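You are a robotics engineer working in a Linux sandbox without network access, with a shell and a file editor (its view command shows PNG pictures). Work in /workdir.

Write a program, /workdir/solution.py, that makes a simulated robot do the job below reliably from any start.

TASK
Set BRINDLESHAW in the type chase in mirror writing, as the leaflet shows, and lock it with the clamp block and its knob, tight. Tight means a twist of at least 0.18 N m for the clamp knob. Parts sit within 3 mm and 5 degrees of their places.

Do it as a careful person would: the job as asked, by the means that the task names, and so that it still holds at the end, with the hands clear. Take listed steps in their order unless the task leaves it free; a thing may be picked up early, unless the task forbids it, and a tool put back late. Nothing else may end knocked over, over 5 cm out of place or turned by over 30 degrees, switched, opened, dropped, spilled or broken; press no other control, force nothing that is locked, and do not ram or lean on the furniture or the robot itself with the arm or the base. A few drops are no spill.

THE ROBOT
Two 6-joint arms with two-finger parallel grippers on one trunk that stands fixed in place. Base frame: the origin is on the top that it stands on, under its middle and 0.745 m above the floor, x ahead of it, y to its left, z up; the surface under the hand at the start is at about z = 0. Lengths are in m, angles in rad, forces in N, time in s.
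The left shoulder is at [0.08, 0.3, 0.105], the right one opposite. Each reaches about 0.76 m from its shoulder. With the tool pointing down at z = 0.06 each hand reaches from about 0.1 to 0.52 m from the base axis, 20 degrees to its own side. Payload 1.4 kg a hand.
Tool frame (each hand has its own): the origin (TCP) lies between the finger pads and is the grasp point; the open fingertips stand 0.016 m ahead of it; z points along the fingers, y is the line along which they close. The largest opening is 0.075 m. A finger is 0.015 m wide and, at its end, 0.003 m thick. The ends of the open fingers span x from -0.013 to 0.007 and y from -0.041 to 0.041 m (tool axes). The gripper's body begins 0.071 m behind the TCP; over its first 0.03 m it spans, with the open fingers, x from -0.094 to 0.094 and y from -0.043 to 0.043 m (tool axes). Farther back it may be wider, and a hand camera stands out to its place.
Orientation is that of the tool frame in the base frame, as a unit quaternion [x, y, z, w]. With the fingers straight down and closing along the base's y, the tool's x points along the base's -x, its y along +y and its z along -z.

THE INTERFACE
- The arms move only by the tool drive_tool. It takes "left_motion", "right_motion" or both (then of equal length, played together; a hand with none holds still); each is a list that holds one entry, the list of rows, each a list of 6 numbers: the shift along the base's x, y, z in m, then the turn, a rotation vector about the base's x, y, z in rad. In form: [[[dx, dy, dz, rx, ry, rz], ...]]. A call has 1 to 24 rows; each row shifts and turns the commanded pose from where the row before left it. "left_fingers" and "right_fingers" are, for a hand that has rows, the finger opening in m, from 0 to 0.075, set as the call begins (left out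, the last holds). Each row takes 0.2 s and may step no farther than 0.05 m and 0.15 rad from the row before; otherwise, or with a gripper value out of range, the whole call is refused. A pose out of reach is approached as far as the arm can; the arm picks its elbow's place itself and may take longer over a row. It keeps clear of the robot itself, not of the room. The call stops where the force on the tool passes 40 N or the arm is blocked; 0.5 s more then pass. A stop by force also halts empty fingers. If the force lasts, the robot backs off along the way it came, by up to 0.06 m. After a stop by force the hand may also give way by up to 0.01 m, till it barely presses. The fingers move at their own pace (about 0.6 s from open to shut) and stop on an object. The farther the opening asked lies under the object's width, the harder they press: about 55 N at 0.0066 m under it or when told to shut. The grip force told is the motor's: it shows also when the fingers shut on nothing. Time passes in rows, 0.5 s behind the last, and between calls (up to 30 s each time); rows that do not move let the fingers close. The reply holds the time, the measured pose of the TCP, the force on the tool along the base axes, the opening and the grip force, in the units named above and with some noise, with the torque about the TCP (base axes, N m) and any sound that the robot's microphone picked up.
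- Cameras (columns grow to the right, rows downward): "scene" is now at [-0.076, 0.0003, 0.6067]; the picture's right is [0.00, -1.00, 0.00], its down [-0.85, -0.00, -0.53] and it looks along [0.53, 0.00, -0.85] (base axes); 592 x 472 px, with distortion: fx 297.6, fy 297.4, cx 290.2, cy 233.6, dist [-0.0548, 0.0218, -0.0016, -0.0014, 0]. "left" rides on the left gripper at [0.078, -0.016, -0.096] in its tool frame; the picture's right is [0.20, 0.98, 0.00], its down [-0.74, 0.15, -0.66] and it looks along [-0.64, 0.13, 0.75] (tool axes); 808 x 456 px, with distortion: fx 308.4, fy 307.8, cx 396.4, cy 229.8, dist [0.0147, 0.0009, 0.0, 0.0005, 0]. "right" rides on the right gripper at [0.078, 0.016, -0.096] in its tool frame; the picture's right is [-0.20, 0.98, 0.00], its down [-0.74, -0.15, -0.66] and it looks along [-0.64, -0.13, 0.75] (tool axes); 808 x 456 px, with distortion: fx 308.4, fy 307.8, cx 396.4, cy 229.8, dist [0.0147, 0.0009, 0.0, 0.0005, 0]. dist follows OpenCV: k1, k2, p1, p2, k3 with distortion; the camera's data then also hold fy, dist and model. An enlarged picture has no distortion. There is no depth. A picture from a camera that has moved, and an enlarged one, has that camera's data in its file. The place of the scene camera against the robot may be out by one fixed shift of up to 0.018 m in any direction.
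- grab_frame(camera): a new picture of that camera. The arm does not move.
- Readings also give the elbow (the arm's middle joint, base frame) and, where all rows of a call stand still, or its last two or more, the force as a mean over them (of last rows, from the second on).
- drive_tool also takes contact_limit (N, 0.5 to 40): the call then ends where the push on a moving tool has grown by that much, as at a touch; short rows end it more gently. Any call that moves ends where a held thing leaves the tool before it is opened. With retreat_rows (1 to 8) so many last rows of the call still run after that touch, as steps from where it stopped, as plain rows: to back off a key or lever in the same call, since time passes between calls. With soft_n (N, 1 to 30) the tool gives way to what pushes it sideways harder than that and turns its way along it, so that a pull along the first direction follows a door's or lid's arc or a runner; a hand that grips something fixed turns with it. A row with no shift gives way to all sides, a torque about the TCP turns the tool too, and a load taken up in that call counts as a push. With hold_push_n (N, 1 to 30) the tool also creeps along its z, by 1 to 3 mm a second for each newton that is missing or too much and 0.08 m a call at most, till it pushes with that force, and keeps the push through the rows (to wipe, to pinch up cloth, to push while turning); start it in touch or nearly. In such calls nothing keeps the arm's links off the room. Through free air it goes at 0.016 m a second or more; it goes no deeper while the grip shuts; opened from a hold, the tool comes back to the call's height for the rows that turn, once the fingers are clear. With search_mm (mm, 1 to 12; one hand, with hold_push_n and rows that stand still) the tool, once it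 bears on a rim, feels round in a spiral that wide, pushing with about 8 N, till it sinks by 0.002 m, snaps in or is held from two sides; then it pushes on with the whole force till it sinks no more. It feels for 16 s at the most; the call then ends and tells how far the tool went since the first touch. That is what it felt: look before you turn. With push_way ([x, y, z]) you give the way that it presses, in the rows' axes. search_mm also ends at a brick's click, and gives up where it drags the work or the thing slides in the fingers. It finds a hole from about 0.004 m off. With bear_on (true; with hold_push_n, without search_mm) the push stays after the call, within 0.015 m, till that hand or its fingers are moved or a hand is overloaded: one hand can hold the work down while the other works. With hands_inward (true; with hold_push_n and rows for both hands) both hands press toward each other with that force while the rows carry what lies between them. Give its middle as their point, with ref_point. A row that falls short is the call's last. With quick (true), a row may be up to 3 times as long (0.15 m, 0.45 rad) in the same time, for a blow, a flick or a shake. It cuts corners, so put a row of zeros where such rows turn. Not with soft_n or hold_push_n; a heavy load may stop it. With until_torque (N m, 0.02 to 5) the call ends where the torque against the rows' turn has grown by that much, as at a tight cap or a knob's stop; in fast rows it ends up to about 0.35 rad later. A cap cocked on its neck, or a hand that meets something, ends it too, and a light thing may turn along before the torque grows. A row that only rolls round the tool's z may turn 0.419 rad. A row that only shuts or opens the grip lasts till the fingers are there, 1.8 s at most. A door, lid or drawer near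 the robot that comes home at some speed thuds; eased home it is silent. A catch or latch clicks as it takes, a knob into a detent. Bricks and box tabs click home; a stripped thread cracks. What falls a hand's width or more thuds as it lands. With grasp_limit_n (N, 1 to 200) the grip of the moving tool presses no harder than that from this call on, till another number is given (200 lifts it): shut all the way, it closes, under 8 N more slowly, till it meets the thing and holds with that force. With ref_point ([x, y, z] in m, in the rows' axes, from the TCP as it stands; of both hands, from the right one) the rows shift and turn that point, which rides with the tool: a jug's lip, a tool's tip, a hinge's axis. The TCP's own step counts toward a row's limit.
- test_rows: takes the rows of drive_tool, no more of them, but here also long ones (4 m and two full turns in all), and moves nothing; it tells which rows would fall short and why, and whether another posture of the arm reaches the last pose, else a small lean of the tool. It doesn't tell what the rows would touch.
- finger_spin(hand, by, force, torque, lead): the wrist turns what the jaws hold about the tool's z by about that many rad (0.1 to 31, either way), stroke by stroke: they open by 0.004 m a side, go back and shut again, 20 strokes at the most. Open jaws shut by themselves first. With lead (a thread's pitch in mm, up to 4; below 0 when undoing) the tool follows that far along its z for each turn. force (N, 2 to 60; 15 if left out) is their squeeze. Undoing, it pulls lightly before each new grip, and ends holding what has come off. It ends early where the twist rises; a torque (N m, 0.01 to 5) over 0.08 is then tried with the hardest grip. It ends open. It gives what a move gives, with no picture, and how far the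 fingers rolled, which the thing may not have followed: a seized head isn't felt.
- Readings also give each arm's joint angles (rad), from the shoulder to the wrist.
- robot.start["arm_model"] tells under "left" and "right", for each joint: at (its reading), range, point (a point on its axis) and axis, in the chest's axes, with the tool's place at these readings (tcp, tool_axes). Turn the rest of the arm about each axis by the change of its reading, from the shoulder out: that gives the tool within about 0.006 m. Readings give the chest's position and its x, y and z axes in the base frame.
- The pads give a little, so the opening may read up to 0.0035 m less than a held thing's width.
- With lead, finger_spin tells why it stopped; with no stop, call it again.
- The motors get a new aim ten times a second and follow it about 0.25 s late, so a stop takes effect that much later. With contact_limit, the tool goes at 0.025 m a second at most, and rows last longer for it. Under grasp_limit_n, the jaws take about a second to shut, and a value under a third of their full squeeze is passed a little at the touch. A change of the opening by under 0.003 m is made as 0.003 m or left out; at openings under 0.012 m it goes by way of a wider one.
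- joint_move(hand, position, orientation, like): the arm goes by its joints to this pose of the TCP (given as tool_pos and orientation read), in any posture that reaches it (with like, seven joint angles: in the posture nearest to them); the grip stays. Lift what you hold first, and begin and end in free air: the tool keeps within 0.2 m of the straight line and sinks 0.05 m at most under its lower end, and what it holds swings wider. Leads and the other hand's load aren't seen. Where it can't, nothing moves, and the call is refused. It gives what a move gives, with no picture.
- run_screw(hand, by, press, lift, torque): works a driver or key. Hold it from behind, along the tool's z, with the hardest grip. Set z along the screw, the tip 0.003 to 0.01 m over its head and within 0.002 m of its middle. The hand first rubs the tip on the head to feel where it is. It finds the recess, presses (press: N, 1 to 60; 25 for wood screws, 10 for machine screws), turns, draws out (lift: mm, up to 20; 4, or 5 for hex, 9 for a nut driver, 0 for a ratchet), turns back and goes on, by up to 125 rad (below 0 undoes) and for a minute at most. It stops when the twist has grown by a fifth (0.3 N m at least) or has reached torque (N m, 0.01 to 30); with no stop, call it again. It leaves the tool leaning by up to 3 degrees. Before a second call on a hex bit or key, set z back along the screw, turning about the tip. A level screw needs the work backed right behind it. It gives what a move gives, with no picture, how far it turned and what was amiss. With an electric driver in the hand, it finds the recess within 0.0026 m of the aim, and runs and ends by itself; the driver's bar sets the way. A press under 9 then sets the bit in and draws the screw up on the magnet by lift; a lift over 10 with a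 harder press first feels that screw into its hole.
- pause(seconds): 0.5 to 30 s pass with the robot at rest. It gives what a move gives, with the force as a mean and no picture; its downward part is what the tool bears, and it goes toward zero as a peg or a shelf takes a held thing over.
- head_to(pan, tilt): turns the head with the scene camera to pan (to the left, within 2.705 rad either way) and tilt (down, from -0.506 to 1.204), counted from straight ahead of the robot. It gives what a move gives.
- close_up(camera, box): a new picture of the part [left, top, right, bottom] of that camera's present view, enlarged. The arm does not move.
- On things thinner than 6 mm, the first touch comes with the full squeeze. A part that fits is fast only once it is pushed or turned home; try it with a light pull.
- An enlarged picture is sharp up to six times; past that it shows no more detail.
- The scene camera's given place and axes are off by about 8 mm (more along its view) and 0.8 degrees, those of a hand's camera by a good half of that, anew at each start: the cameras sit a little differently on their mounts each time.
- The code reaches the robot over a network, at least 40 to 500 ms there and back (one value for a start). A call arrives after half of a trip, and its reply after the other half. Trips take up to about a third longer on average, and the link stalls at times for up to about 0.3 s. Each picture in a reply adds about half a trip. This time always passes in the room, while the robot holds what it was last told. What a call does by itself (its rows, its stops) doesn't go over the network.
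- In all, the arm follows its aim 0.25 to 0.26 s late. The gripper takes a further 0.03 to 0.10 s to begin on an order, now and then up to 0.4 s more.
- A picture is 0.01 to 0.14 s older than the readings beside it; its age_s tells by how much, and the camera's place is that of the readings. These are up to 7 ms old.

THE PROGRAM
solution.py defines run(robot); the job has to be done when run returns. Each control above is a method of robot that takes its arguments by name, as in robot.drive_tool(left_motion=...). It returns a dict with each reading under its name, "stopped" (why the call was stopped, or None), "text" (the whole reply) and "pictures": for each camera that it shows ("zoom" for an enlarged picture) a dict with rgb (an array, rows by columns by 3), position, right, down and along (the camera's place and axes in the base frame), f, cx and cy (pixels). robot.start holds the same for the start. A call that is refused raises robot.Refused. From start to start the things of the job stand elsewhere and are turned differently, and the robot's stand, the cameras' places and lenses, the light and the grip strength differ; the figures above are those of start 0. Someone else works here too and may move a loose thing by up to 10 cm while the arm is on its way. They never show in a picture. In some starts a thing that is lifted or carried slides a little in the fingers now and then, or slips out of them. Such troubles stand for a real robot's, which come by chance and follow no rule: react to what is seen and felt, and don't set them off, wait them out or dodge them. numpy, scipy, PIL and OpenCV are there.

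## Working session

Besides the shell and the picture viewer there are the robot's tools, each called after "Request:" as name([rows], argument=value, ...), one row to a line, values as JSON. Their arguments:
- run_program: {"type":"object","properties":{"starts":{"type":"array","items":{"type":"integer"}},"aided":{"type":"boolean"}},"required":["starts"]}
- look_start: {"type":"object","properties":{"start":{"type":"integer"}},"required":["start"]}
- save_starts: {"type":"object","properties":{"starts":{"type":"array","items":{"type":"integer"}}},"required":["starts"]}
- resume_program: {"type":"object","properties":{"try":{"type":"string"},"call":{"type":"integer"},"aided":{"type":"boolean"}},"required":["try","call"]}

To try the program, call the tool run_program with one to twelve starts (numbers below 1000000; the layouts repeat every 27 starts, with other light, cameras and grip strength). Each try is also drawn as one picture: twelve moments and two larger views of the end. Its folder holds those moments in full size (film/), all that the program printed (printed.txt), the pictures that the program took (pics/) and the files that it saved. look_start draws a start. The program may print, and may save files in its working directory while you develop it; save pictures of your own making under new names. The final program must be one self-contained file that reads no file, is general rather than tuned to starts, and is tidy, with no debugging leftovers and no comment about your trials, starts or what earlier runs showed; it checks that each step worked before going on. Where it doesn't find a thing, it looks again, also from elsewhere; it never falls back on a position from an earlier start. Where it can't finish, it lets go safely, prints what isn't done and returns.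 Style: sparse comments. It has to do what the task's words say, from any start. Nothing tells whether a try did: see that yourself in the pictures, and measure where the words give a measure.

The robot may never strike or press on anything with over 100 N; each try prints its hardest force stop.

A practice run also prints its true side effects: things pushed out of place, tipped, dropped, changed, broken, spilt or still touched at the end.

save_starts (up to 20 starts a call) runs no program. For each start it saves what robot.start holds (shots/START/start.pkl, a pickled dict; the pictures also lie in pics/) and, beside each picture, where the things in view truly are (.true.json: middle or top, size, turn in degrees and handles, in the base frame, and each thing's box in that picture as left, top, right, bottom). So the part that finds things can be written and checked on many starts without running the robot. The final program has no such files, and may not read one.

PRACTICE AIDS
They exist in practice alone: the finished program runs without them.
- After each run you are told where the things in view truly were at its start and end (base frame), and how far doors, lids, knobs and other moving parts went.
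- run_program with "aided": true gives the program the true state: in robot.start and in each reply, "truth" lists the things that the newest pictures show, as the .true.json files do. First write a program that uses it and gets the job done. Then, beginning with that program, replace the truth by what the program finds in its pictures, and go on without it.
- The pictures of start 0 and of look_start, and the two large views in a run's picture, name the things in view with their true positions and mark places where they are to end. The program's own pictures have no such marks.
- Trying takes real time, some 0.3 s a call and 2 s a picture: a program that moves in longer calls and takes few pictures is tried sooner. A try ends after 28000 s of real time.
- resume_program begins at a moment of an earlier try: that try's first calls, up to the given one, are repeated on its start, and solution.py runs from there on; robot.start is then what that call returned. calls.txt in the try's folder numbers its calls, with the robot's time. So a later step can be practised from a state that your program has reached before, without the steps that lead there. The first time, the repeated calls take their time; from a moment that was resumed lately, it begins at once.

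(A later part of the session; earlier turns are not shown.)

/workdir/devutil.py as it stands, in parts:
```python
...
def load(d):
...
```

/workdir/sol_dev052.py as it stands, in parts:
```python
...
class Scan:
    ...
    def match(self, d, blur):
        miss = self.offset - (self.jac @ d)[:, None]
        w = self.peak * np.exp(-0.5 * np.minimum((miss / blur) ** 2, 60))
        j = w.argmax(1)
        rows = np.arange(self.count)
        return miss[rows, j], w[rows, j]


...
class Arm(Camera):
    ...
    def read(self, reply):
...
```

```bash
cd /workdir; sed -n 840,1150p solution.py
```

```text
class World:
    """One Gaussian belief over the errors of the arms and the head and the poses of the things."""
    NOISE = np.diag([0.25 * MM] * 3 + [0.003] * 3) ** 2

    def __init__(self):
        self.value, self.slot, self.cov = {}, {}, np.zeros((0, 0))

    def __getitem__(self, name):
        return self.value[name]

    def __contains__(self, name):
        return name in self.value

    def things(self):
        return {name: t for name, t in self.value.items() if isinstance(name, str)}

    def put(self, name, value, spread):
        if name not in self.slot:
            self.slot[name] = slice(len(self.cov), len(self.cov) + 6)
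            self.cov = np.pad(self.cov, (0, 6))
        s = self.slot[name]
        self.cov[s], self.cov[:, s] = 0, 0
        self.cov[s, s] = np.diag(spread) ** 2
        self.value[name] = value

    def loosen(self, name, spread, keep=1.0):
        s = self.slot[name]
        self.cov[s] *= keep
        self.cov[:, s] *= keep
        self.cov[s, s] += np.diag(spread) ** 2

    def forget(self, name):
        self.value.pop(name, None)

    def seen_from(self, camera, t, name=None):
        """How the pose in which a camera sees a thing at t depends on the belief, and its covariance."""
        h = np.zeros((6, len(self.cov)))
        if name:
            h[:, self.slot[name]] = np.eye(6)
        for key, (speeds, spins) in camera.errors(t[:3, 3]).items():
            h[:, self.slot[key]] = -np.hstack([speeds @ t[:3, :3], spins @ t[:3, :3]]).T
        return h, h @ self.cov @ h.T + self.NOISE

    def tie(self, name, arm):
        """Lets a thing that an arm has put down share that arm's errors."""
        s, h = self.slot[name], -np.diag([1, 1, 0, 0, 0, 1]) @ self.seen_from(arm, self[name])[0]
        h[:, s] = np.eye(6)
        self.cov[s] = h @ self.cov
        self.cov[:, s] = self.cov @ h.T

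    def surprise(self, camera, name, fit):
        _, s = self.seen_from(camera, self[name], name)
        d = difference(self[name], fit.pose, np.zeros(3))
        return d @ np.linalg.solve(np.eye(6) + fit.info @ s, fit.info @ d)

    def observe(self, camera, name, fit):
        h, s = self.seen_from(camera, self[name], name)
        after = np.linalg.inv(np.linalg.inv(s) + fit.info)
        gain = self.cov @ h.T @ np.linalg.inv(s)
        step = gain @ after @ (fit.info @ difference(self[name], fit.pose, np.zeros(3)) + fit.pull)
        self.cov -= gain @ (s - after) @ gain.T
        for key, value in self.value.items():
            part = step[self.slot[key]]
            self.value[key] = value + part if value.ndim == 1 else shifted(value, part, np.zeros(3))
            if value.ndim == 1:
                self.loosen(key, 0.1 * np.abs(part))


class Camera:
    def __init__(self, robot, world, name):
        self.robot, self.world, self.name = robot, world, name
        self.whole = View(robot.start["pictures"][name], self)

    def picture(self, at=None, size=0.0):
        """The whole picture, or a close-up that reaches at least size around a point of the room."""
        if at is None:
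            return self.robot.grab_frame(camera=self.name)["pictures"][self.name]
        v = self.whole
        depth = max(apply(inv(self.eye), at)[2], 0.05)
        half = np.clip(size * v.f[0] / depth, v.h / 12, v.h / 2 - 1) * np.array([v.w / v.h, 1])
        middle = np.clip(v.project(at), half, (v.w, v.h) - half)
        box = [int(side) for side in np.r_[middle - half, middle + half]]
        return self.robot.close_up(camera=self.name, box=box)["pictures"]["zoom"]


class Head(Camera):
    def __init__(self, robot, world):
        super().__init__(robot, world, "scene")
        self.told = None
        world.put(("head", "shift"), np.zeros(6), [0.008] * 3 + [0.002] * 3)
        world.put(("head", "mount"), np.zeros(6), [0.006, 0.006, 0.012, 0.014, 0.014, 0.014])

    @property
    def eye(self):
        shift, mount = self.world["head", "shift"], self.world["head", "mount"]
        return pose(shift[:3], shift[3:]) @ self.told @ pose(mount[:3], mount[3:])

    def errors(self, point):
        def free(t):
            axes = t[:3, :3].T
            return np.vstack([axes, np.cross(axes, point - t[:3, 3])]), np.vstack([0 * axes, axes])
        return {("head", "shift"): free(np.eye(4)), ("head", "mount"): free(self.eye)}

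    def turn(self, pan):
        self.robot.head_to(pan=pan, tilt=1.05)
        self.robot.pause(seconds=0.5)
        self.world.loosen(("head", "mount"), [0.001] * 3 + [0.003] * 3)

    def view(self, at=None, size=0.0):
        pic = self.picture(at, size)
        u, _, v = np.linalg.svd(np.column_stack([pic["right"], pic["down"], pic["along"]]))
        self.told = pose(pic["position"], u @ v)
        return View(pic, self)


class Arm(Camera):
    """Moves one arm through joint space, allowing for the offsets and the friction of its joints."""
    OFFSET = np.radians([[0.0, 0.4, 0.0, 0.0, 0.6, 0.0], [0.8, 0.9, 0.9, 3.0, 1.6, 3.0]])
    # In about this posture the tool's place is read truly, whatever the offsets are.
    ZEROED = np.array([0.03, 0.06, 1.93, 1.14, 1.42, -0.19])
    PLAY = np.array([0.003, 0.002, 0.0025, 0.004, 0.004, 0.004])
    BAND = np.array([0.0046, 0.0092, 0.009, 0.007, 0.0068, 0.0077])

    def __init__(self, robot, world, hand):
        super().__init__(robot, world, hand)
        world.put((hand, "offset"), *self.OFFSET.copy())
        world.put((hand, "play"), np.zeros(6), self.PLAY)
        self.zeroing = jacobian(hand, self.ZEROED, forward(hand, self.ZEROED)[:3, 3])[0]
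        self.q = np.delete(robot.start[hand + "_joint angles"], 2)
        self.read(robot.start)
        self.anchor(self.q, False)
        self.band, self.sag = self.BAND.copy(), np.zeros(6)
        self.lens, self.calibrated = nominal_lens(hand), False
        self.holds, self.in_hand, self.other, self.limits = None, None, None, []

    def read(self, reply):
        h = self.name
        q = inverse(h, pose(reply[h + "_tool_pos"], Rotation.from_quat(reply[h + "_orientation"]).as_matrix()))
        told = np.delete(reply[h + "_joint angles"], 2)
        if np.abs(q - told).max() > 0.02:
            q = told
        moved = np.linalg.norm(q - self.q)
        keep = 0.92 * math.exp(-moved)
        self.world.value[h, "play"] *= keep
        self.world.loosen((h, "play"), self.PLAY * math.sqrt(1 - keep ** 2), keep)
        self.world.loosen((h, "offset"), self.PLAY * 0.2 * math.sqrt(moved))
        self.q, self.opening, self.squeeze = q, reply[h + "_gripper_width"], reply[h + "_grip_force"]
        self.twist = reply[h + "_ft_torque"][2]

    @property
    def error(self):
        return self.world[self.name, "offset"] + self.world[self.name, "play"]

    @property
    def base(self):
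        return pose(-self.world[self.name, "offset"] @ self.zeroing, np.eye(3))

    def tool_at(self, q):
        return self.base @ forward(self.name, q + self.error)

    @property
    def tool(self):
        return self.tool_at(self.q)

    @property
    def eye(self):
        return self.tool @ self.lens

    def errors(self, point):
        speeds, spins = jacobian(self.name, self.q + self.error, point - self.base[:3, 3])
        return {(self.name, "offset"): (speeds - self.zeroing, spins), (self.name, "play"): (speeds, spins)}

    def solids(self, q=None, opening=None):
        q, base = self.q if q is None else q, self.base
        own = arm_solids(self.name, q + self.error, round(self.opening if opening is None else opening, 3))
        return [(base @ frame, low, high) for frame, low, high in own]

    def leeway(self, q, opening):
        """The room to the robot's body, less around the postures at which the robot would not go on."""
        return (room_to_body(self.name, q, round(opening, 3))
                - sum(0.005 * math.exp(-4 * np.sum((q - at) ** 2)) for at in self.limits))

    def joints(self, t):
        return inverse(self.name, inv(self.base) @ t) - self.error

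    def anchor(self, aim, known):
        self.aim, self.commanded, self.aim_known = aim.copy(), forward(self.name, aim), known

    def row_to(self, q):
        t, before = forward(self.name, q), self.commanded
        return np.r_[t[:3, 3] - before[:3, 3], rotvec(t[:3, :3] @ before[:3, :3].T)]

    def rows(self, aims):
        """The rows to a series of joint aims. Rows count to four decimals, so each makes up for what the last lost."""
        for aim in np.clip(aims, Q_LOW + 0.015, Q_HIGH - 0.015):
            n = int(max(np.linalg.norm(self.row_to(aim).reshape(2, 3), axis=1) / (0.035, 0.13))) + 1
            for self.aim in np.linspace(self.aim, aim, n + 1)[1:]:
                row = self.row_to(self.aim).round(4)
                self.commanded = pose(self.commanded[:3, 3] + row[:3], rot(row[3:]) @ self.commanded[:3, :3])
                yield row.tolist()

    def drive(self, aims, fingers=None, **options):
        """Plays joint aims, and tells why it stopped, if it did."""
        if fingers is not None:
            options[self.name + "_fingers"] = float(fingers)
        rows = self.rows(aims)
        while motion := list(islice(rows, 24)):
            try:
                reply = self.robot.drive_tool(**{self.name + "_motion": [motion]}, **options)
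                self.read(reply)
                stop = reply["stopped"]
                if any("out of reach" in key for key in reply):
                    stop = "out of reach"
                    self.limits.append(self.q)
            except self.robot.Refused as refusal:
                stop = f"refused: {refusal}"
            if not stop and np.abs(self.aim - self.q).max() > 0.12:
                stop = "the arm did not follow"
            if stop:
                for arm in (self, self.other):
                    arm.anchor(arm.q, False)
                return stop
        return None

    def reset_aim(self):
        """Rows are relative; in free air this ties them to a known pose again."""
        if not self.aim_known:
            aim = np.clip(self.q, Q_LOW + 0.03, Q_HIGH - 0.03)
            t = forward(self.name, aim)
            with suppress(self.robot.Refused):
                self.read(self.robot.joint_move(
                    hand=self.name, position=t[:3, 3].tolist(), like=np.insert(aim, 2, 0).tolist(),
                    orientation=Rotation.from_matrix(t[:3, :3]).as_quat().tolist()))
                self.anchor(aim, True)

    def move(self, aims, **options):
        stop = self.drive(aims, **options)
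        if stop:
            raise Stopped(stop)

    def lead(self, way):
        return self.sag + np.sign(way) * self.band

    def straight(self, t, pace=0.005):
        """Joint aims for a straight way from where the tool is to t, each leading its joint by the friction."""
        here = self.tool
        turn = rotvec(t[:3, :3] @ here[:3, :3].T)
        n = int(max(np.linalg.norm(t[:3, 3] - here[:3, 3]) / pace, np.linalg.norm(turn) / (8 * pace))) + 1
        qs = [self.joints(pose(here[:3, 3] + s * (t[:3, 3] - here[:3, 3]), rot(s * turn) @ here[:3, :3]))
              for s in np.arange(1, n + 1) / n]
        way = (qs[-1] - self.q) * (np.abs(qs[-1] - self.q) > 0.003)
        return [q + self.lead(way) for q in qs + qs[-1:]]

    def along(self, poses):
        """Joint aims through a series of tool poses."""
        qs = np.array([self.joints(t) for t in poses])
        ways = np.gradient(qs, axis=0)
        aims = qs + self.sag + self.band * np.tanh(ways / 0.002)
        return [*aims, aims[-1]]

    def line(self, t, pace=0.005, **options):
        self.move(self.straight(t, pace), **options)

    def settle(self, t, tolerance=0.6 * MM, tries=4):
        """Brings the tool down to rest at t, each joint always arriving from the same side."""
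        goal = self.joints(t)
        way = goal - self.joints(lift(0.012) @ t)
        way[[0, 4, 5]] = 0.02, 0.03, 0.03
        way = np.sign(way) * np.maximum(np.abs(way), 0.02)
        for _ in range(tries):
            goal = self.joints(t)
            back = goal - way + self.lead(-way)
            self.move([back, back] + [goal - s * way + self.lead(way) for s in (0.75, 0.5, 0.25, 0, 0)])
            late = np.clip(goal - self.q, -0.008, 0.008)
            self.sag = np.clip(self.sag + 0.3 * late, -0.02, 0.02)
            self.band = np.clip(self.band + 0.1 * np.sign(way) * late, 0.5 * self.BAND, 1.6 * self.BAND)
            miss = (self.tool - t)[:3, 3]
            if np.linalg.norm(miss[:2]) < tolerance:
                break

    def dip(self, depth):
        """Lowers the tool onto something. Far out, only the shoulder moves; other joints would drag it aside."""
        reach = np.linalg.norm(self.tool[:2, 3] - chain(self.name, self.q)[1][:2, 3])
        aims = np.tile(self.aim, (4, 1))
        aims[:, 1] = self.q[1] + self.lead(1)[1] + np.array([1, 2, 3, 3]) / 3 * depth / reach
        self.drive(aims if reach > 0.3 else self.straight(lift(-depth) @ self.tool, 0.003))

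    def relax(self):
        self.drive([self.q + self.sag] * 2)

    def grip(self, opening, rows=4, **options):
        return self.drive([self.aim] * rows, fingers=opening, **options)

    def view(self, at=None, size=0.0):
        view = View(self.picture(at, size), self)
        view.hidden = finger_mask(view, self.tool, self.opening)
        return view

    def calibrate(self):
        """Finds where the camera sits on the hand from the fingertips in its picture."""
        view = View(self.picture(apply(self.tool, (0, 0, 0.008)), 0.033), self)
        cov = np.diag([0.005] * 3 + [0.012] * 3) ** 2
        fit = track([view], lambda eye: finger_edges(self.opening), self.tool, cov, self.lens[:3, 3], 70)
        if fit.support > 0.7:
            self.lens, self.calibrated = inv(fit.pose) @ self.eye, True


HALF_TURN = pose(r=(0, 0, math.pi))
TRAY_FLOOR = 4 * MM
SYMMETRIC = "IHSN"
```

```bash
cd /workdir; grep -n -i "slide\|trouble\|held E\|in chase" runs/052_start1101/notes.txt | cut -c1-200 | head -120
```

```text
162:79 IN CHASE [-7.1 -1.8 14.3] [ 0.5 -0.2  1.1]
168:83 IN CHASE [-6.2 -0.0 14.1] [ 1.2 -0.2  0.7]
169:84 slide 6.2 1.0 [0.2 1.1] [ 0.6 -0.2  1.1]
170:85 slide -0.3 1.8 [-0.4 -0.6] [-1.2 -0.2 -1.1]
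174:88 IN CHASE [ 0.3 -0.2 -0.9] [1.2 1.5 0.9]
175:88 slide -0.3 1.8 [-0.2 -0.9] [1.2 1.5 0.9]
227:137 IN CHASE [-4.9 -1.1 14.1] [ 1.2 -1.1  0.6]
233:141 IN CHASE [-5.7 -0.2 13.7] [ 0.6 -0.2  0.6]
234:142 slide 6.5 1.0 [0.1 0.8] [ 0.0 -0.1  0.4]
235:143 slide 0.7 1.8 [-0.6 -0.5] [-2.0 -1.7 -0.5]
239:146 IN CHASE [-0.1 -0.6 -0.8] [ 0.3  0.6 -1.0]
240:146 slide 1.1 1.8 [-0.6 -0.8] [ 0.3  0.6 -1.0]
289:194 IN CHASE [-5.2 -0.9 14.7] [ 0.7 -0.5  1.6]
294:197 IN CHASE [-5.1 -0.4 15.6] [ 1.7 -0.1  0.9]
295:198 slide 7.8 1.0 [0.2 0.3] [-0.6 -1.8  1.6]
296:199 slide 1.0 1.8 [-0.8 -0.1] [-2.9 -0.3  0.1]
300:202 IN CHASE [-1.8 -0.4 -0.0] [-0.1  0.7  1.4]
301:202 slide 2.6 1.8 [-0.4 -0.0] [-0.1  0.7  1.4]
302:203 slide 1.1 2.6 [0.5 1.1] [2.4 2.4 0.9]
306:206 IN CHASE [-0.6 -0.2  0.7] [0.4 0.0 0.4]
307:206 slide 1.4 2.6 [-0.2  0.7] [0.4 0.0 0.4]
308:207 slide 0.5 3.4 [-0.6  0.6] [-0.5  0.1 -0.6]
312:210 IN CHASE [-0.1 -0.3  0.9] [0.8 0.8 0.1]
313:210 slide 0.9 3.4 [-0.3  0.9] [0.8 0.8 0.1]
345:235 IN CHASE [-5.7  0.2 15.1] [ 0.4 -0.7  0.4]
346:236 slide 6.9 1.0 [-0.0  0.5] [ 1.1 -0.3  0.2]
347:237 slide -1.2 1.8 [-0.6  0.8] [-2.2  0.4 -0.7]
351:240 IN CHASE [-0.9  0.1 -0.0] [-1.0  0.1  0.4]
352:240 slide 0.9 1.8 [ 0.1 -0.0] [-1.0  0.1  0.4]
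387:266 IN CHASE [-6.5 -0.7 13.9] [-0.3  0.9  1.5]
388:267 slide 6.1 1.0 [-0.4  0.4] [-0.8  0.2  0.7]
389:268 slide -0.6 1.8 [-0.4  0.9] [-0.9 -0.4 -0.4]
393:271 IN CHASE [-1.4 -0.4  0.8] [-0.5 -0.2 -0.6]
394:271 slide 0.8 1.8 [-0.4  0.8] [-0.5 -0.2 -0.6]
431:299 IN CHASE [-6.0  0.1 14.0] [-0.1 -0.4  0.7]
432:300 slide 5.7 1.0 [0.1 0.4] [1.0 0.2 0.9]
433:301 slide 0.2 1.8 [0.2 1.9] [-0.9  1.4 -0.2]
438:304 IN CHASE [-2.0  0.3  2.1] [ 1.0  1.6 -0.8]
439:304 slide 1.3 1.8 [0.3 2.1] [ 1.0  1.6 -0.8]
440:305 slide 0.8 2.6 [-0.0 -0.4] [0.1 0.7 1.3]
445:308 IN CHASE [-1.9  0.1  0.3] [1.6 0.4 0.1]
446:308 slide 1.3 2.6 [0.1 0.3] [1.6 0.4 0.1]
447:309 slide 0.5 3.4 [0.0 0.5] [-1.0  0.2  2.8]
452:312 IN CHASE [-2.1  0.0  1.3] [-0.3 -0.1 -0.4]
453:312 slide 1.5 3.4 [0.0 1.3] [-0.3 -0.1 -0.4]
454:313 slide 0.8 4.2 [0.2 1.4] [-1.5 -0.3  4.3]
459:316 IN CHASE [-2.6  0.4  2.8] [1.7 0.4 0.4]
460:316 slide 1.9 4.2 [0.4 2.8] [1.7 0.4 0.4]
461:317 slide 0.8 5.0 [-0.0  2.9] [-2.2  0.4  6.6]
466:320 IN CHASE [-2.6  0.3  4.1] [-0.6 -1.1  0.2]
467:320 slide 1.9 5.0 [0.3 4.1] [-0.6 -1.1  0.2]
468:321 slide 0.8 5.8 [0.0 4.1] [-5.2 -0.8  9.2]
473:324 IN CHASE [-1.8  0.4  4.9] [-0.3  0.3  2.7]
474:324 slide 1.1 5.8 [0.4 4.9] [-0.3  0.3  2.7]
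493:341 held E 1 0.71 70 [ 0.7  0.1  0.5 -0.1 -1.2  0.1]
498:346 held E 1 0.77 70 [-0.3 -0.1  0.2 -0.1  0.0 -0.3]
502:350 held E 1 0.86 68 [-0.3 -0.1 -0.0 -0.3  0.6 -0.1]
505:350 IN CHASE [-6.2  0.9 11.1] [ 0.8 -2.4 -0.7]
506:351 slide 6.8 1.0 [-0.6  0.7] [ 1.5 -3.2  0.8]
507:352 slide -0.4 1.8 [0.1 4.9] [-1.0  4.2 -1.6]
508:355 held E 1 0.81 53 [ 0.2  0.0 -0.3 -0.1  0.6  0.1]
511:355 IN CHASE [-1.0 -0.4  5.3] [ 0.8  1.9 -1.2]
512:355 slide 1.0 1.8 [-0.4  5.3] [ 0.8  1.9 -1.2]
525:367 TROUBLE Trouble('E is not seen in the chase')
538:380 TROUBLE Trouble('E lies another way up')
543:388 TROUBLE Trouble('E is not where it was')
554:398 TROUBLE Trouble('E lies another way up')
569:411 held E2 1 0.85 83 [-0.1  0.0 -0.4 -0.3 -0.7 -0.3]
571:414 held E2 1 0.89 83 [-0.1 -0.0 -0.0 -0.1  0.2  0.2]
588:432 held E2 1 0.97 35 [-0.7 -0.0  0.4 -0.3  3.1  0.0]
590:435 held E2 1 0.73 35 [ 0.4  0.1 -0.5  0.1 -1.5  0.2]
607:453 held E 1 0.84 78 [-0.3  0.1  0.3  0.1  0.8  0.2]
612:457 held E 1 0.78 78 [ 0.1  0.0 -0.0 -0.0 -0.3  0.1]
615:460 held E 1 0.74 76 [-0.2  0.1 -0.6  0.1 -0.4  0.2]
618:460 IN CHASE [-6.1 -0.8 12.7] [ 1.6 -0.9  0.5]
619:461 slide 4.3 1.0 [-0.1  1.4] [1.0 0.4 1.1]
620:462 slide -0.4 1.8 [0.5 1.6] [0.0 1.3 0.4]
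621:465 held E 1 0.66 52 [ 0.4  0.0  0.6  0.2  0.3 -0.2]
624:465 IN CHASE [-1.4  0.3  2.0] [0.8 1.2 0.7]
625:465 slide -0.3 1.8 [0.3 2.0] [0.8 1.2 0.7]
657:488 IN CHASE [-6.9 -1.0 12.9] [1.2 0.5 0.8]
662:491 IN CHASE [-6.3 -0.4 14.8] [ 1.5 -0.8 -0.5]
663:492 slide 5.5 1.0 [-0.5  0.7] [-0.9  1.3  0.0]
664:493 slide 0.4 1.8 [0.1 0.8] [-2.0 -0.1 -0.3]
668:496 IN CHASE [-2.5  0.0  0.6] [0.6 1.5 0.0]
669:496 slide 1.6 1.8 [0.0 0.6] [0.6 1.5 0.0]
670:497 slide -0.3 2.6 [0.3 1.0] [-0.4  0.4  0.2]
674:500 IN CHASE [-1.4  0.1  0.6] [ 0.2  0.5 -0.9]
675:500 slide 0.6 2.6 [0.1 0.6] [ 0.2  0.5 -0.9]
713:530 IN CHASE [-8.0 -0.0 19.1] [-0.2 -0.1  0.6]
719:536 IN CHASE [-7.9 -0.1 14.4] [0.2 0.0 0.6]
720:537 slide 7.7 1.0 [0.4 1.6] [0.2 0.3 0.4]
721:538 slide -1.0 1.8 [0.8 1.3] [-0.5  5.0 -1.3]
725:541 IN CHASE [-0.7 -0.2  1.3] [-0.5  1.1 -0.2]
726:541 slide 0.7 1.8 [-0.2  1.3] [-0.5  1.1 -0.2]
759:569 IN CHASE [-6.3  0.9 17.2] [-0.4  1.1  0.7]
760:570 slide 5.6 1.0 [-0.1  3.1] [-0.6  0.4  0.2]
761:571 slide -0.5 1.8 [0.3 1.8] [-0.7  4.6 -1.1]
765:574 IN CHASE [-0.1 -0.1  0.7] [-1.1  2.3 -2.3]
766:574 slide -0.3 1.8 [-0.1  0.7] [-1.1  2.3 -2.3]
804:605 IN CHASE [-5.4 -1.1 13.6] [ 0.6 -0.5  0.8]
809:608 IN CHASE [-6.4 -0.6 13.5] [ 0.7 -0.8  0.3]
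810:609 slide 4.1 1.0 [0.2 0.8] [-0.1  0.6  0.7]
811:610 slide 0.2 1.8 [-0.6  0.5] [-2.3 -1.5 -1.7]
815:613 IN CHASE [-2.0  0.2  0.4] [ 0.0  0.2 -1.5]
816:613 slide 0.5 1.8 [0.2 0.4] [ 0.0  0.2 -1.5]
848:637 IN CHASE [-6.4 -1.5 14.0] [ 0.2 -0.7 -0.4]
853:640 IN CHASE [-6.3 -0.2 14.5] [1.4 0.0 0.8]
854:641 slide 6.5 1.0 [-0.2  1.2] [-0.6 -0.5  1.1]
855:642 slide -0.1 1.8 [0.3 1.3] [-2.5  0.3 -0.5]
859:645 IN CHASE [-2.3  0.4 -0.6] [-0.1 -0.2 -0.6]
860:645 slide 2.4 1.8 [ 0.4 -0.6] [-0.1 -0.2 -0.6]
861:646 slide 0.4 2.6 [0.6 1.6] [-0.3  0.6 -0.8]
865:649 IN CHASE [-1.8  0.5  1.4] [ 0.7  2.0 -0.1]
866:649 slide 1.8 2.6 [0.5 1.4] [ 0.7  2.0 -0.1]
867:650 slide 1.6 3.4 [1.1 1.9] [ 1.4 -0.1  0.5]
868:651 slide 0.3 4.2 [-0.0  0.3] [-1.7  1.3  0.8]
872:654 IN CHASE [-2.1 -0.2 -1.2] [-0.8  0.8 -0.7]
873:654 slide 2.1 4.2 [-0.2 -1.2] [-0.8  0.8 -0.7]
874:655 slide 1.2 5.0 [-0.1 -0.3] [-1.1 -1.9 -3.9]
```

```bash
cd /workdir; grep -n "def slide" -A32 src/job.py; grep -n "def set_letter" -A32 src/job.py; cat src/devlog.py | head -120
```

```text
340:    def slide(self, arm, place):
341-        """Moves the held letter along the chase's floor to a place, pushing the row ahead of it if need be."""
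342-        early, late, most = np.array((-0.7, 0.7, 9) if arm.holds == WORD[-1] else (-2.5, 1.2, 6)) * MM
343-        ahead, way, looked = MM, 1, False
344-        for _ in takewhile(lambda _: ahead < most, range(16)):
345-            short = place[0, 3] - self.felt_in_chase(arm)[0]
346-            note("slide", round(short * 1e3, 1), round(ahead * 1e3, 1), self.felt_in_chase(arm)[1:] * 1e3 - (0, 12.4), arm.force)
347-            if not early < short < late:
348-                if short * way < 0:
349-                    ahead, way = ahead / 2 - way * MM / 2, -way
350-                arm.line(self.tool_for(arm, pose((ahead, 0, MM)) @ place), 0.003)
351-                ahead, looked = ahead + way * 0.8 * MM, False
352-            elif looked:
353-                break
354-            else:
355-                arm.relax()
356-                self.held_in_chase(arm, down=True)
357-                looked = True
358-
359-    def leave_in_chase(self, arm):
360-        """Lets go of a part, and measures from above where it has come to sit."""
361-        w, name = self.world, arm.holds
362-        self.release(arm, FLOOR)
363-        above = arm.tool
364-        for shift in ((0, 0, 0.04), (-0.04, 0, 0.04), (0.02, 0, 0.01)):
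365-            t = pose(w["chase"][:3, :3] @ shift) @ above
366-            arm.line(t if self.can_reach(arm, t, 0.012) else arm.tool, 0.02, fingers=0.075)
367-            views = [self.look(arm, apply(w[name], (0, 0, 0.02)), 0.045), self.look(arm)]
368-            if self.follow("chase", views) and self.follow(name, views[:1]):
369-                return
370-        w.forget(name)
371-        raise Trouble(f"{name} is not seen in the chase")
372-
317:    def set_letter(self, arm):
318-        name = arm.holds
319-        free = min([place_of(name)[0, 3] - 2 * MM]
320-                   + [t[0, 3] - (WIDTH[c] + WIDTH[name]) / 2 for c, t in self.row.items()])
321-        self.approach(arm, pose((free, 0, FLOOR)))
322-        for gap in (4 * MM, 6 * MM, 9 * MM, 12 * MM):
323-            back = pose((free - gap, 0, FLOOR))
324-            self.hover(arm, lift(0.015) @ back, (2 * MM, 0.9 * MM))
325-            arm.line(self.tool_for(arm, lift(MM) @ back))
326-            if self.felt_in_chase(arm)[2] < FLOOR + 0.0055:
327-                break
328-            arm.line(lift(0.012) @ arm.tool)
329-        else:
330-            raise Trouble(f"{name} does not go into the chase")
331-        # A held letter is judged a little off, by an amount that goes with the arm and the way round of the grip.
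332-        manner = arm, arm.in_hand[0, 0] > 0
333-        self.slide(arm, pose((-self.misjudged[manner], 0, 0)) @ place_of(name))
334-        felt = self.felt_in_chase(arm)[0] + self.misjudged[manner]
335-        self.leave_in_chase(arm)
336-        seen = (inv(self.world["chase"]) @ self.world[name])[0, 3]
337-        self.misjudged[manner] += 0.6 * np.clip(seen - felt, -3 * MM, 3 * MM)
338-        note("misjudged", round(self.misjudged[manner] * 1e3, 1))
339-
340-    def slide(self, arm, place):
341-        """Moves the held letter along the chase's floor to a place, pushing the row ahead of it if need be."""
342-        early, late, most = np.array((-0.7, 0.7, 9) if arm.holds == WORD[-1] else (-2.5, 1.2, 6)) * MM
343-        ahead, way, looked = MM, 1, False
344-        for _ in takewhile(lambda _: ahead < most, range(16)):
345-            short = place[0, 3] - self.felt_in_chase(arm)[0]
346-            note("slide", round(short * 1e3, 1), round(ahead * 1e3, 1), self.felt_in_chase(arm)[1:] * 1e3 - (0, 12.4), arm.force)
347-            if not early < short < late:
348-                if short * way < 0:
349-                    ahead, way = ahead / 2 - way * MM / 2, -way


import pickle as _pickle, time as _time
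np.set_printoptions(precision=4, suppress=True, linewidth=170)


class _Logged:
    """Development only: records every call and reply."""
    def __init__(self, robot):
        self._r = robot
        self.start = robot.start
        self.Refused = robot.Refused
        self._f = open("log.pkl", "wb")
        self.n = 0
        self.truth = {}
        self._put("start", {}, robot.start)

    def _put(self, name, args, r):
        for t in r.get("truth") or []:
            self.truth[t["name"]] = t
        lite = {k: v for k, v in r.items() if k != "pictures"}
        lite["pictures"] = {c: {k: v for k, v in p.items() if k != "rgb"} for c, p in (r.get("pictures") or {}).items()}
        _pickle.dump((self.n, name, args, lite), self._f)
        self._f.flush()

    def note(self, tag, **kw):
        _pickle.dump((self.n, "note", dict(tag=tag, **kw), {}), self._f)
        self._f.flush()

    def __getattr__(self, name):
        fn = getattr(self._r, name)
        def call(**kw):
            r = fn(**kw)
            self.n += 1
            self._put(name, kw, r)
            return r
        return call


_run = run


def run(robot):
    t0 = _time.time()
    lg = _Logged(robot)
    globals()["LOG"] = lg
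    try:
        _run(lg)
    except Exception as e:
        import traceback
        traceback.print_exc(file=_notes)
        _notes.flush()
        print("CRASH", repr(e)[:200])
    finally:
        print("real seconds", round(_time.time() - t0), "cpu", round(_time.process_time()), "calls", lg.n, "troubles at", _troubles)


U = np.array([1e3, 1e3, 1e3, 57.3, 57.3, 57.3])
_notes = open("notes.txt", "w")


_troubles = []


def note(*a):
    if a[0] == "TROUBLE":
        _troubles.append(LOG.n)
    print(LOG.n, *[np.array2string(np.asarray(v), precision=1, floatmode="fixed") if isinstance(v, (np.ndarray, list)) else v for v in a], file=_notes, flush=True)


def show(tag, views, model, t):
    import sys
    if sys._getframe(2).f_code.co_name == "best_lie":
        return
    for k, v in enumerate(views):
        im = np.ascontiguousarray(v.rgb[:, :, ::-1].astype(np.uint8))
        if v.hidden is not None:
            cv2.drawContours(im, cv2.findContours((v.hidden > 0.5).astype(np.uint8), cv2.RETR_LIST, cv2.CHAIN_APPROX_SIMPLE)[0], -1, (255, 0, 255), 1)
        e = model(apply(inv(t), v.eye[:3, 3]))
        for u in v.project(apply(t, e[:, :3])):
            if abs(u).max() < 3000:
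                cv2.circle(im, tuple(np.round(u * 8).astype(int).tolist()), 10, (0, 255, 0), -1, cv2.LINE_AA, 3)
        cv2.imwrite(f"fit_{LOG.n:04d}_{tag}_{k}.jpg", im)


def _short(n):
    n = n.split()
    return n[1].upper() if n[0] == "letter" else n[0] if n[-1] == "tray" else {"leaflet": "card"}.get(n[-1], n[-1])


def true_pose(name):
    for n, t in LOG.truth.items():
        if _short(n) == name:
            return pose((*t["centre"][:2], t["foot_top_z"][0]), (0, 0, math.radians(t["yaw"])))


def check(camera, name, w):
    t = true_pose(part_of(name))
    if fallen(name):
        tr = [v for n, v in LOG.truth.items() if _short(n) == part_of(name)]
        note("   truth", name, apply(w[name], size_of(name) * (0, 0, 0.5)) * 1e3, rotvec(w[name]) * 57.3, tr and (tr[0]["centre"], tr[0].get("tilt"), tr[0]["yaw"], tr[0]["foot_top_z"]).__repr__())
    elif t is not None:
        d = difference(t, w[name], np.zeros(3)) * U
        note("   truth", name, d[[0, 1, 2, 5]], "WRONG" if np.abs(d[:2]).max() > 45 or (abs(d[5]) > 10 and name != "knob") else "")


def state():
    return str([(t["yaw"], t["centre"]) for n, t in LOG.truth.items() if "knob" in n or "chase" in n])


def devend(job):
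    if "chase" in job.world:
        job.head.turn(math.atan2(job.world["chase"][1, 3], job.world["chase"][0, 3]))
        job.look(job.head)


_read = Arm.read


def _reading(self, reply):
```

```bash
cd /workdir; sed -n 420,540p runs/052_start1101/notes.txt | cut -c1-170
```

```text
291 route right 0 19 [np.float64(0.108), np.float64(0.073)]
294 follow chase 0.83 0.77 306 [-3.6  0.4  0.9 -0.2  0.5 -0.1]
294    truth chase [-0.8  0.2  0.8  0.4] 
295 held L 1 0.86 75 [ 0.1 -0.0  0.2 -0.1 -0.1  0.3]
295 grip low, front 11.7 0.5
296 settle [-1.6  0.4 -1.0] [-5.5 -3.6 -1.4  0.5  2.4 -3.1]
297 settle [ 0.2  0.4 -0.4] [ 1.0 -7.3  3.2 -0.6 -0.1  1.6]
299 held L 1 0.83 74 [-0.1  0.1 -0.4  0.1  0.0 -0.1]
299 follow chase 0.82 0.03 224 [-0.2  0.4  0.5 -0.0  0.2 -0.0]
299 SIDES ONLY 0.81
299    truth chase [-0.8  0.2  0.9  0.4] 
299 IN CHASE [-6.0  0.1 14.0] [-0.1 -0.4  0.7]
300 slide 5.7 1.0 [0.1 0.4] [1.0 0.2 0.9]
301 slide 0.2 1.8 [0.2 1.9] [-0.9  1.4 -0.2]
304 held L 1 0.75 46 [-0.5 -0.1  0.6 -0.1  1.8 -0.1]
304 follow chase 0.82 0.0 199 [ 0.0  0.1  0.4 -0.1  0.1 -0.2]
304 SIDES ONLY 0.82
304    truth chase [-0.8  0.2  0.9  0.4] 
304 IN CHASE [-2.0  0.3  2.1] [ 1.0  1.6 -0.8]
304 slide 1.3 1.8 [0.3 2.1] [ 1.0  1.6 -0.8]
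305 slide 0.8 2.6 [-0.0 -0.4] [0.1 0.7 1.3]
308 held L 1 0.75 46 [-0.2 -0.0  0.4  0.0  0.8  0.0]
308 follow chase 0.81 0.0 192 [-0.3  0.5  0.0 -0.3  0.2  0.0]
308 SIDES ONLY 0.81
308    truth chase [-0.8  0.1  0.9  0.4] 
308 IN CHASE [-1.9  0.1  0.3] [1.6 0.4 0.1]
308 slide 1.3 2.6 [0.1 0.3] [1.6 0.4 0.1]
309 slide 0.5 3.4 [0.0 0.5] [-1.0  0.2  2.8]
312 held L 1 0.78 46 [-0.7 -0.0  1.0  0.1  2.8 -0.0]
312 follow chase 0.82 0.0 190 [-0.3  0.3  0.4  0.1  0.2  0.0]
312 SIDES ONLY 0.82
312    truth chase [-0.8  0.1  0.9  0.4] 
312 IN CHASE [-2.1  0.0  1.3] [-0.3 -0.1 -0.4]
312 slide 1.5 3.4 [0.0 1.3] [-0.3 -0.1 -0.4]
313 slide 0.8 4.2 [0.2 1.4] [-1.5 -0.3  4.3]
316 held L 1 0.77 46 [-0.3 -0.0  1.0  0.1  1.7 -0.1]
316 follow chase 0.82 0.0 187 [-0.1  0.1  0.1 -0.3  0.1  0.0]
316 SIDES ONLY 0.82
316    truth chase [-0.8  0.1  0.9  0.4] 
316 IN CHASE [-2.6  0.4  2.8] [1.7 0.4 0.4]
316 slide 1.9 4.2 [0.4 2.8] [1.7 0.4 0.4]
317 slide 0.8 5.0 [-0.0  2.9] [-2.2  0.4  6.6]
320 held L 1 0.78 46 [-0.4 -0.0  1.1  0.1  1.7 -0.0]
320 follow chase 0.83 0.0 183 [-0.3  0.1  0.1 -0.2  0.2 -0.0]
320 SIDES ONLY 0.83
320    truth chase [-0.8  0.1  0.9  0.4] 
320 IN CHASE [-2.6  0.3  4.1] [-0.6 -1.1  0.2]
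320 slide 1.9 5.0 [0.3 4.1] [-0.6 -1.1  0.2]
321 slide 0.8 5.8 [0.0 4.1] [-5.2 -0.8  9.2]
324 held L 1 0.77 43 [0.1 0.0 0.5 0.2 0.1 0.0]
324 follow chase 0.82 0.0 186 [-0.2  0.4  0.1 -0.2  0.2 -0.1]
324 SIDES ONLY 0.82
324    truth chase [-0.8  0.0  0.9  0.4] 
324 IN CHASE [-1.8  0.4  4.9] [-0.3  0.3  2.7]
324 slide 1.1 5.8 [0.4 4.9] [-0.3  0.3  2.7]
330 follow chase 0.8 0.8 609 [-0.8 -0.5 -0.3 -0.3  0.4  0.1]
330    truth chase [-0.8  0.0  0.9  0.4] 
330 follow L 0.94 0.94 54 [ 2.3 -0.2 -0.2 -0.2  0.6 -0.1]
330    truth L [-1.5  0.4  0.4  0.2] 
330 misjudged 1.8
330 SET L [ 0.8  0.3 -0.9  0.1  0.1 -0.2]
330 direct E left 0.81 [0.0 2.8 0.0]
330 route right 0 33 [np.float64(0.071), np.float64(0.075)]
332 route left 0 25 [np.float64(0.065), np.float64(0.074)]
335 verify left E 0.88 0.86 101 [ 1.2 -0.4 -0.6 -1.0  0.0 -1.8]
335 verify left L 0.14 0.16 104 [-0.1 -1.0  0.8 -0.1 -0.1  0.4]
335 verify left I 0.18 0.19 96 [-0.3 -1.7  0.8 -0.1  0.4  0.3]
335    truth E [-3.2  0.0  0.1 -0.1] 
336 settle [-0.5 -0.1 -0.1] [ 0.8 -7.3  5.0 -6.3 -0.4  2.0]
337 follow E 0.89 0.87 98 [ 0.7  0.1 -0.4 -0.6 -0.5  0.1]
337    truth E [-3.2  0.4 -0.0 -0.1] 
338 at grasp [-0.6 -0.0  0.1  0.2  0.1  0.1] [ 1.7 -5.0 -0.0 -1.0  3.0  2.9]
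339 gripped 0.02 55.2
341 held E 1 0.71 70 [ 0.7  0.1  0.5 -0.1 -1.2  0.1]
341 grip low, front 11.6 0.9
341 route left 0 39 [np.float64(0.076), np.float64(0.064)]
345 follow chase 0.92 0.98 310 [-1.9 -3.9  2.8 -1.2 -0.8 -0.1]
345    truth chase [-0.5  0.1  0.9  0.3] 
346 held E 1 0.77 70 [-0.3 -0.1  0.2 -0.1  0.0 -0.3]
346 grip low, front 11.4 0.6
347 settle [-2.0  0.2 -3.7] [-3.6 -4.8 -7.8  3.1 -0.3 -5.2]
348 settle [-0.2  0.1 -2.4] [-0.5 -2.8 -4.8  3.9 -1.0 -3.3]
350 held E 1 0.86 68 [-0.3 -0.1 -0.0 -0.3  0.6 -0.1]
350 follow chase 0.88 0.99 290 [-0.5 -1.0  1.5 -0.6 -0.6 -0.0]
350    truth chase [-0.3  0.3  0.9  0.2] 
350 IN CHASE [-6.2  0.9 11.1] [ 0.8 -2.4 -0.7]
351 slide 6.8 1.0 [-0.6  0.7] [ 1.5 -3.2  0.8]
352 slide -0.4 1.8 [0.1 4.9] [-1.0  4.2 -1.6]
355 held E 1 0.81 53 [ 0.2  0.0 -0.3 -0.1  0.6  0.1]
355 follow chase 0.86 0.99 278 [ 0.7  0.0  0.5 -0.4 -0.4  0.1]
355    truth chase [-0.3  0.4  0.9  0.2] 
355 IN CHASE [-1.0 -0.4  5.3] [ 0.8  1.9 -1.2]
355 slide 1.0 1.8 [-0.4  5.3] [ 0.8  1.9 -1.2]
361 follow chase 0.8 0.92 385 [ 0.4 -0.5  0.8 -0.2 -0.4 -0.1]
361    truth chase [-0.2  0.5  0.9  0.2] 
361 follow E 0.4 0.62 79 [ 2.6 -1.9 -0.5  0.1  0.2 -0.0]
361 IN CHANNEL 0.4 [ 0.0 -2.1 -1.3  0.4  0.1 -0.3]
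364 follow chase 0.8 0.92 384 [-0.5 -0.2  0.2 -0.1 -0.2 -0.0]
364    truth chase [-0.2  0.5  0.9  0.2] 
364 follow E 0.41 0.63 79 [ 2.3 -2.0 -0.1  0.1  0.0  0.3]
364 IN CHANNEL 0.41 [ 0.0 -2.2 -0.9  0.3 -0.1  0.0]
367 follow chase 0.81 0.92 323 [ 1.9  0.6 -0.7 -0.1 -0.2  0.2]
367    truth chase [-0.2  0.6  0.8  0.1] 
367 follow E 0.34 0.55 79 [ 2.7  5.1  0.1 -0.0  0.0  0.2]
367 IN CHANNEL 0.39 [-0.6 -2.0  0.0  0.0 -0.0 -0.3]
367 TROUBLE Trouble('E is not seen in the chase')
375 FALLEN left E2 0.85 65 [ 172.4 -145.7   21.9] [  1.4  -1.5 166.9]
375 NEW E2
375 ASKEW E2 160 [  1.5  -1.7 166.9] [ 172.3 -145.6   22.0]
375    truth E2 [ 172.4 -145.8   28.6] [  1.5  -1.8 166.9] ([0.178, -0.147, 0.019], 90, 166.0, [0.012, 0.025])
375 follow chase 0.86 0.98 133 [ 0.9 -0.1 -0.4 -0.0 -0.2  0.1]
375    truth chase [-0.1  0.7  0.8  0.1] 
375 direct E2 right 1.14 [ 3.0 -0.0 -1.0]
375 route left 0 31 [np.float64(0.079), np.float64(0.068)]
377 route right 0 33 [np.float64(0.076), np.float64(0.051)]
380 verify right E 0.57 0.74 77 [ 0.4  0.9 -0.8 -0.5  0.0 -1.6]
380 NEW E
380    truth E [ 28.9  -6.8   0.4 177.2] WRONG
380 TROUBLE Trouble('E lies another way up')
382 direct E right 0.54 [3.1 0.0 0.0]
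382 route right 3 45 [np.float64(0.052), np.float64(0.067)]
```

```bash
cd /workdir; cat > an129.py <<'E'
import glob,re,numpy as np
rows=[]
for f in sorted(glob.glob('runs/04[5-9]_*/notes.txt')+glob.glob('runs/05[02]_*/notes.txt')):
    L=open(f).read().splitlines()
    last=None
    for i,l in enumerate(L):
        m=re.match(r'(\d+) slide (\S+) (\S+) \[\s*(\S+)\s+(\S+)\]',l)
        if m: last=(int(m[1]),float(m[2]),float(m[3]),float(m[5]))
        if last and (' misjudged' in l or 'TROUBLE' in l):
            rows.append((f[5:-10],*last,'TROUBLE' in l, l[:70])); last=None
z=np.array([r[4] for r in rows])
print(len(z),np.percentile(z,[1,10,50,90,99]),(z>3).sum(),(z>4).sum())
for r in rows:
    if r[4]>3 or r[5]: print(r)
E
python3 an129.py
```

```text
752 [-1.849 -0.8    0.4    1.9    3.949] 15 6
('045_start229', 345, 3.6, 5.8, 3.2, False, '352 misjudged -1.4')
('045_start244', 148, 0.1, 2.6, 3.5, False, '154 misjudged -1.0')
('045_start244', 224, 3.5, 5.8, 5.5, False, '231 misjudged 0.7')
('045_start250', 103, 1.0, 2.6, 5.6, False, '109 misjudged 1.4')
('045_start254', 342, -1.5, -0.4, 3.9, False, '348 misjudged 0.6')
('046_start250', 106, 0.3, 3.4, 7.9, False, '112 misjudged -0.1')
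('048_start263', 194, -0.3, 1.8, 5.4, False, '200 misjudged -1.8')
('048_start270', 293, 0.6, 3.4, 4.0, False, '299 misjudged 0.9')
('049_start277', 307, 1.7, 5.8, 3.1, False, '314 misjudged 1.3')
('049_start296', 273, 1.9, 5.8, 3.5, False, '280 misjudged 0.9')
('049_start296', 307, 0.8, 1.8, 3.1, False, '313 misjudged 0.1')
('052_start1087', 94, 0.5, 3.4, 3.5, False, '100 misjudged 0.8')
('052_start1087', 266, 2.3, 5.8, 4.0, False, '273 misjudged 1.8')
('052_start1101', 324, 1.1, 5.8, 4.9, False, '330 misjudged 1.8')
('052_start1101', 355, 1.0, 1.8, 5.3, True, "367 TROUBLE Trouble('E is not seen in the chase')")
```

```bash
cd /workdir; ls runs/052_start1101 | grep -v "^fit_" | head; cat an26.py | head -60; cat build.sh; cat final.py | head -60
```

```text
calls.txt
film
film.png
log.pkl
notes.txt
pics
printed.txt
solution.py
# true places of the parts in the chase at the end of runs
import sys
exec(open('dev.py').read())
WORD="BRINDLESHAW"
def design(name):
    if name=='block': return STUD_X-HOLE_X
    if name=='knob': return STUD_X
    k=WORD.index(name); return CHANNEL_END-0.0003*(k+1)-sum(WIDTH[c] for c in WORD[:k])-WIDTH[name]/2
for d in sorted(glob.glob(sys.argv[1]+'*'),key=lambda s:int(s.split('start')[1])):
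    T={}; Z={}
    for n,name,args,r in load(d):
        tr={short(t['name']):t for t in r.get('truth') or []}
        if 'chase' in tr: C=tpose(tr['chase'])
        for k,t in tr.items(): T[k]=tpose(t)
    C=T['chase']; s=''
    for p in [*WORD,'block','knob']:
        if p in T:
            t=inv(C)@T[p]; e=(t[0,3]-design(p))*1e3
            s+=f" {p[0]}{e:+.1f}" if abs(e)<9 and abs(t[1,3])<0.01 else f" {p[0]} -- "
            if abs(e)<9 and p!='knob' and abs(math.atan2(t[1,0],t[0,0]))>0.05: s+='(%.0f)'%math.degrees(math.atan2(t[1,0],t[0,0]))
    print(d[-7:],s,'knob z %.0f'%(T['knob'][2,3]*1e3) if 'knob' in T else '')
#!/bin/sh
cd /workdir/src && cat kin.py view.py track.py models.py solids.py find.py world.py sight.py "$@" devlog.py > ../solution.py && cd .. && python3 -c "import ast;ast.parse(open('solution.py').read())"
"""Builds the delivered file: the sources without the development notes."""
import re,ast,sys
src=''.join(open(f'/workdir/src/{f}.py').read() for f in 'kin view track models solids find world sight plan job'.split())
lines=src.split('\n')
tree=ast.parse(src); drop=set()
def dev(n): return isinstance(n,ast.Expr) and isinstance(n.value,ast.Call) and getattr(n.value.func,'id','') in ('note','show','check','devend')
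for n in ast.walk(tree):
    if dev(n) or isinstance(n,ast.If) and not n.orelse and all(map(dev,n.body)):
        drop|=set(range(n.lineno-1,n.end_lineno))
out='\n'.join(l for k,l in enumerate(lines) if k not in drop)
ast.parse(out)
assert not re.search(r'\b(note|show|check|devend|state)\(|\bLOG\b|\* U\b',out)
open(sys.argv[1] if len(sys.argv)>1 else '/workdir/solution.py','w').write(out)
print(len(out.split('\n')),'lines; longest',max(map(len,out.split('\n'))))
```

```bash
cd /workdir; cat start0/pics/000_scene.json | head -40; ls shots | head -40; python3 - <<'E'
import json,glob
f=sorted(glob.glob('/workdir/shots/0/pics/*scene*.true.json'))
print(f)
if f:
    d=json.load(open(f[0]))
    print(json.dumps(d)[:3000])
E
```

```text
{"position": [-0.076, 0.0003, 0.6067], "right": [0.0033, -1.0, 0.0], "down": [-0.848, -0.0028, -0.53], "along": [0.53, 0.0017, -0.848], "f": 297.6, "cx": 290.2, "cy": 233.6, "fy": 297.4, "dist": [-0.0548, 0.0218, -0.0016, -0.0014, 0], "model": "radial", "age_s": 0.108}0
1
11
12
13
14
15
16
17
18
19
2
20
21
22
23
24
25
26
3
4
5
6
7
8
9
['/workdir/shots/0/pics/000_scene.true.json']
{"time_s": 0.0, "things": [{"name": "type chase", "centre": [0.193, 0.12, 0.02], "size": [0.249, 0.07, 0.04], "yaw": -75.0, "tilt": 0, "foot_top_z": [0.0, 0.04], "box": [179, 249, 297, 306]}, {"name": "letter b type", "centre": [0.209, -0.255, 0.016], "size": [0.014, 0.021, 0.023], "yaw": -101.0, "tilt": 0, "foot_top_z": [0.004, 0.027], "box": [402, 260, 411, 273]}, {"name": "letter r type", "centre": [0.389, 0.195, 0.016], "size": [0.014, 0.021, 0.023], "yaw": -91.0, "tilt": 0, "foot_top_z": [0.004, 0.027], "box": [211, 198, 219, 210]}, {"name": "letter i type", "centre": [0.336, 0.271, 0.016], "size": [0.01, 0.021, 0.023], "yaw": -91.0, "tilt": 0, "foot_top_z": [0.004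, 0.027], "box": [178, 216, 185, 228]}, {"name": "letter n type", "centre": [0.219, -0.206, 0.016], "size": [0.016, 0.021, 0.023], "yaw": -101.0, "tilt": 0, "foot_top_z": [0.004, 0.027], "box": [379, 256, 389, 270]}, {"name": "letter d type", "centre": [0.272, -0.217, 0.016], "size": [0.015, 0.021, 0.023], "yaw": -101.0, "tilt": 0, "foot_top_z": [0.004, 0.027], "box": [380, 236, 390, 249]}, {"name": "letter l type", "centre": [0.262, -0.266, 0.016], "size": [0.013, 0.021, 0.023], "yaw": -101.0, "tilt": 0, "foot_top_z": [0.004, 0.027], "box": [402, 240, 411, 252]}, {"name": "letter e type", "centre": [0.391, 0.345, 0.016], "size": [0.013, 0.021, 0.023], "yaw": -91.0, "tilt": 0, "foot_top_z": [0.004, 0.027], "box": [152, 198, 162, 210]}, {"name": "letter s type", "centre": [0.282, -0.168, 0.016], "size": [0.014, 0.021, 0.023], "yaw": -101.0, "tilt": 0, "foot_top_z": [0.004, 0.027], "box": [359, 233, 368, 246]}, {"name": "letter h type", "centre": [0.39, 0.245, 0.016], "size": [0.015, 0.021, 0.023], "yaw": -91.0, "tilt": 0, "foot_top_z": [0.004, 0.027], "box": [190, 198, 200, 210]}, {"name": "letter a type", "centre": [0.337, 0.321, 0.016], "size": [0.018, 0.021, 0.023], "yaw": -91.0, "tilt": 0, "foot_top_z": [0.004, 0.027], "box": [155, 216, 167, 228]}, {"name": "letter w type", "centre": [0.336, 0.221, 0.016], "size": [0.021, 0.021, 0.023], "yaw": -91.0, "tilt": 0, "foot_top_z": [0.004, 0.027], "box": [196, 215, 208, 228]}, {"name": "clamp block", "centre": [0.419, -0.031, 0.011], "size": [0.06, 0.021, 0.021], "yaw": 20.0, "tilt": 0, "foot_top_z": [0.0, 0.021], "box": [295, 184, 312, 208]}, {"name": "clamp knob", "centre": [0.241, -0.074, 0.009], "size": [0.029, 0.029, 0.018], "yaw": 82.0, "tilt": 0, "foot_top_z": [0.0, 0.018], "box": [319, 249, 332, 262]}, {"name": "letter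 t type", "centre": [0.391, 0.295, 0.016], "size": [0.015, 0.021, 0.023], "yaw": -91.0, "tilt": 0, "foot_top_z": [0.004, 0.027], "box": [171, 198, 181, 210]}, {"name": "left type tray", "centre": [0.363, 0.27, 0.006], "size": [0.23, 0.125, 0.011], "yaw": -91.0, "tilt": 0, "foot_top_z": [0.0, 0.011], "box": [133, 194, 232, 237]}]}
```

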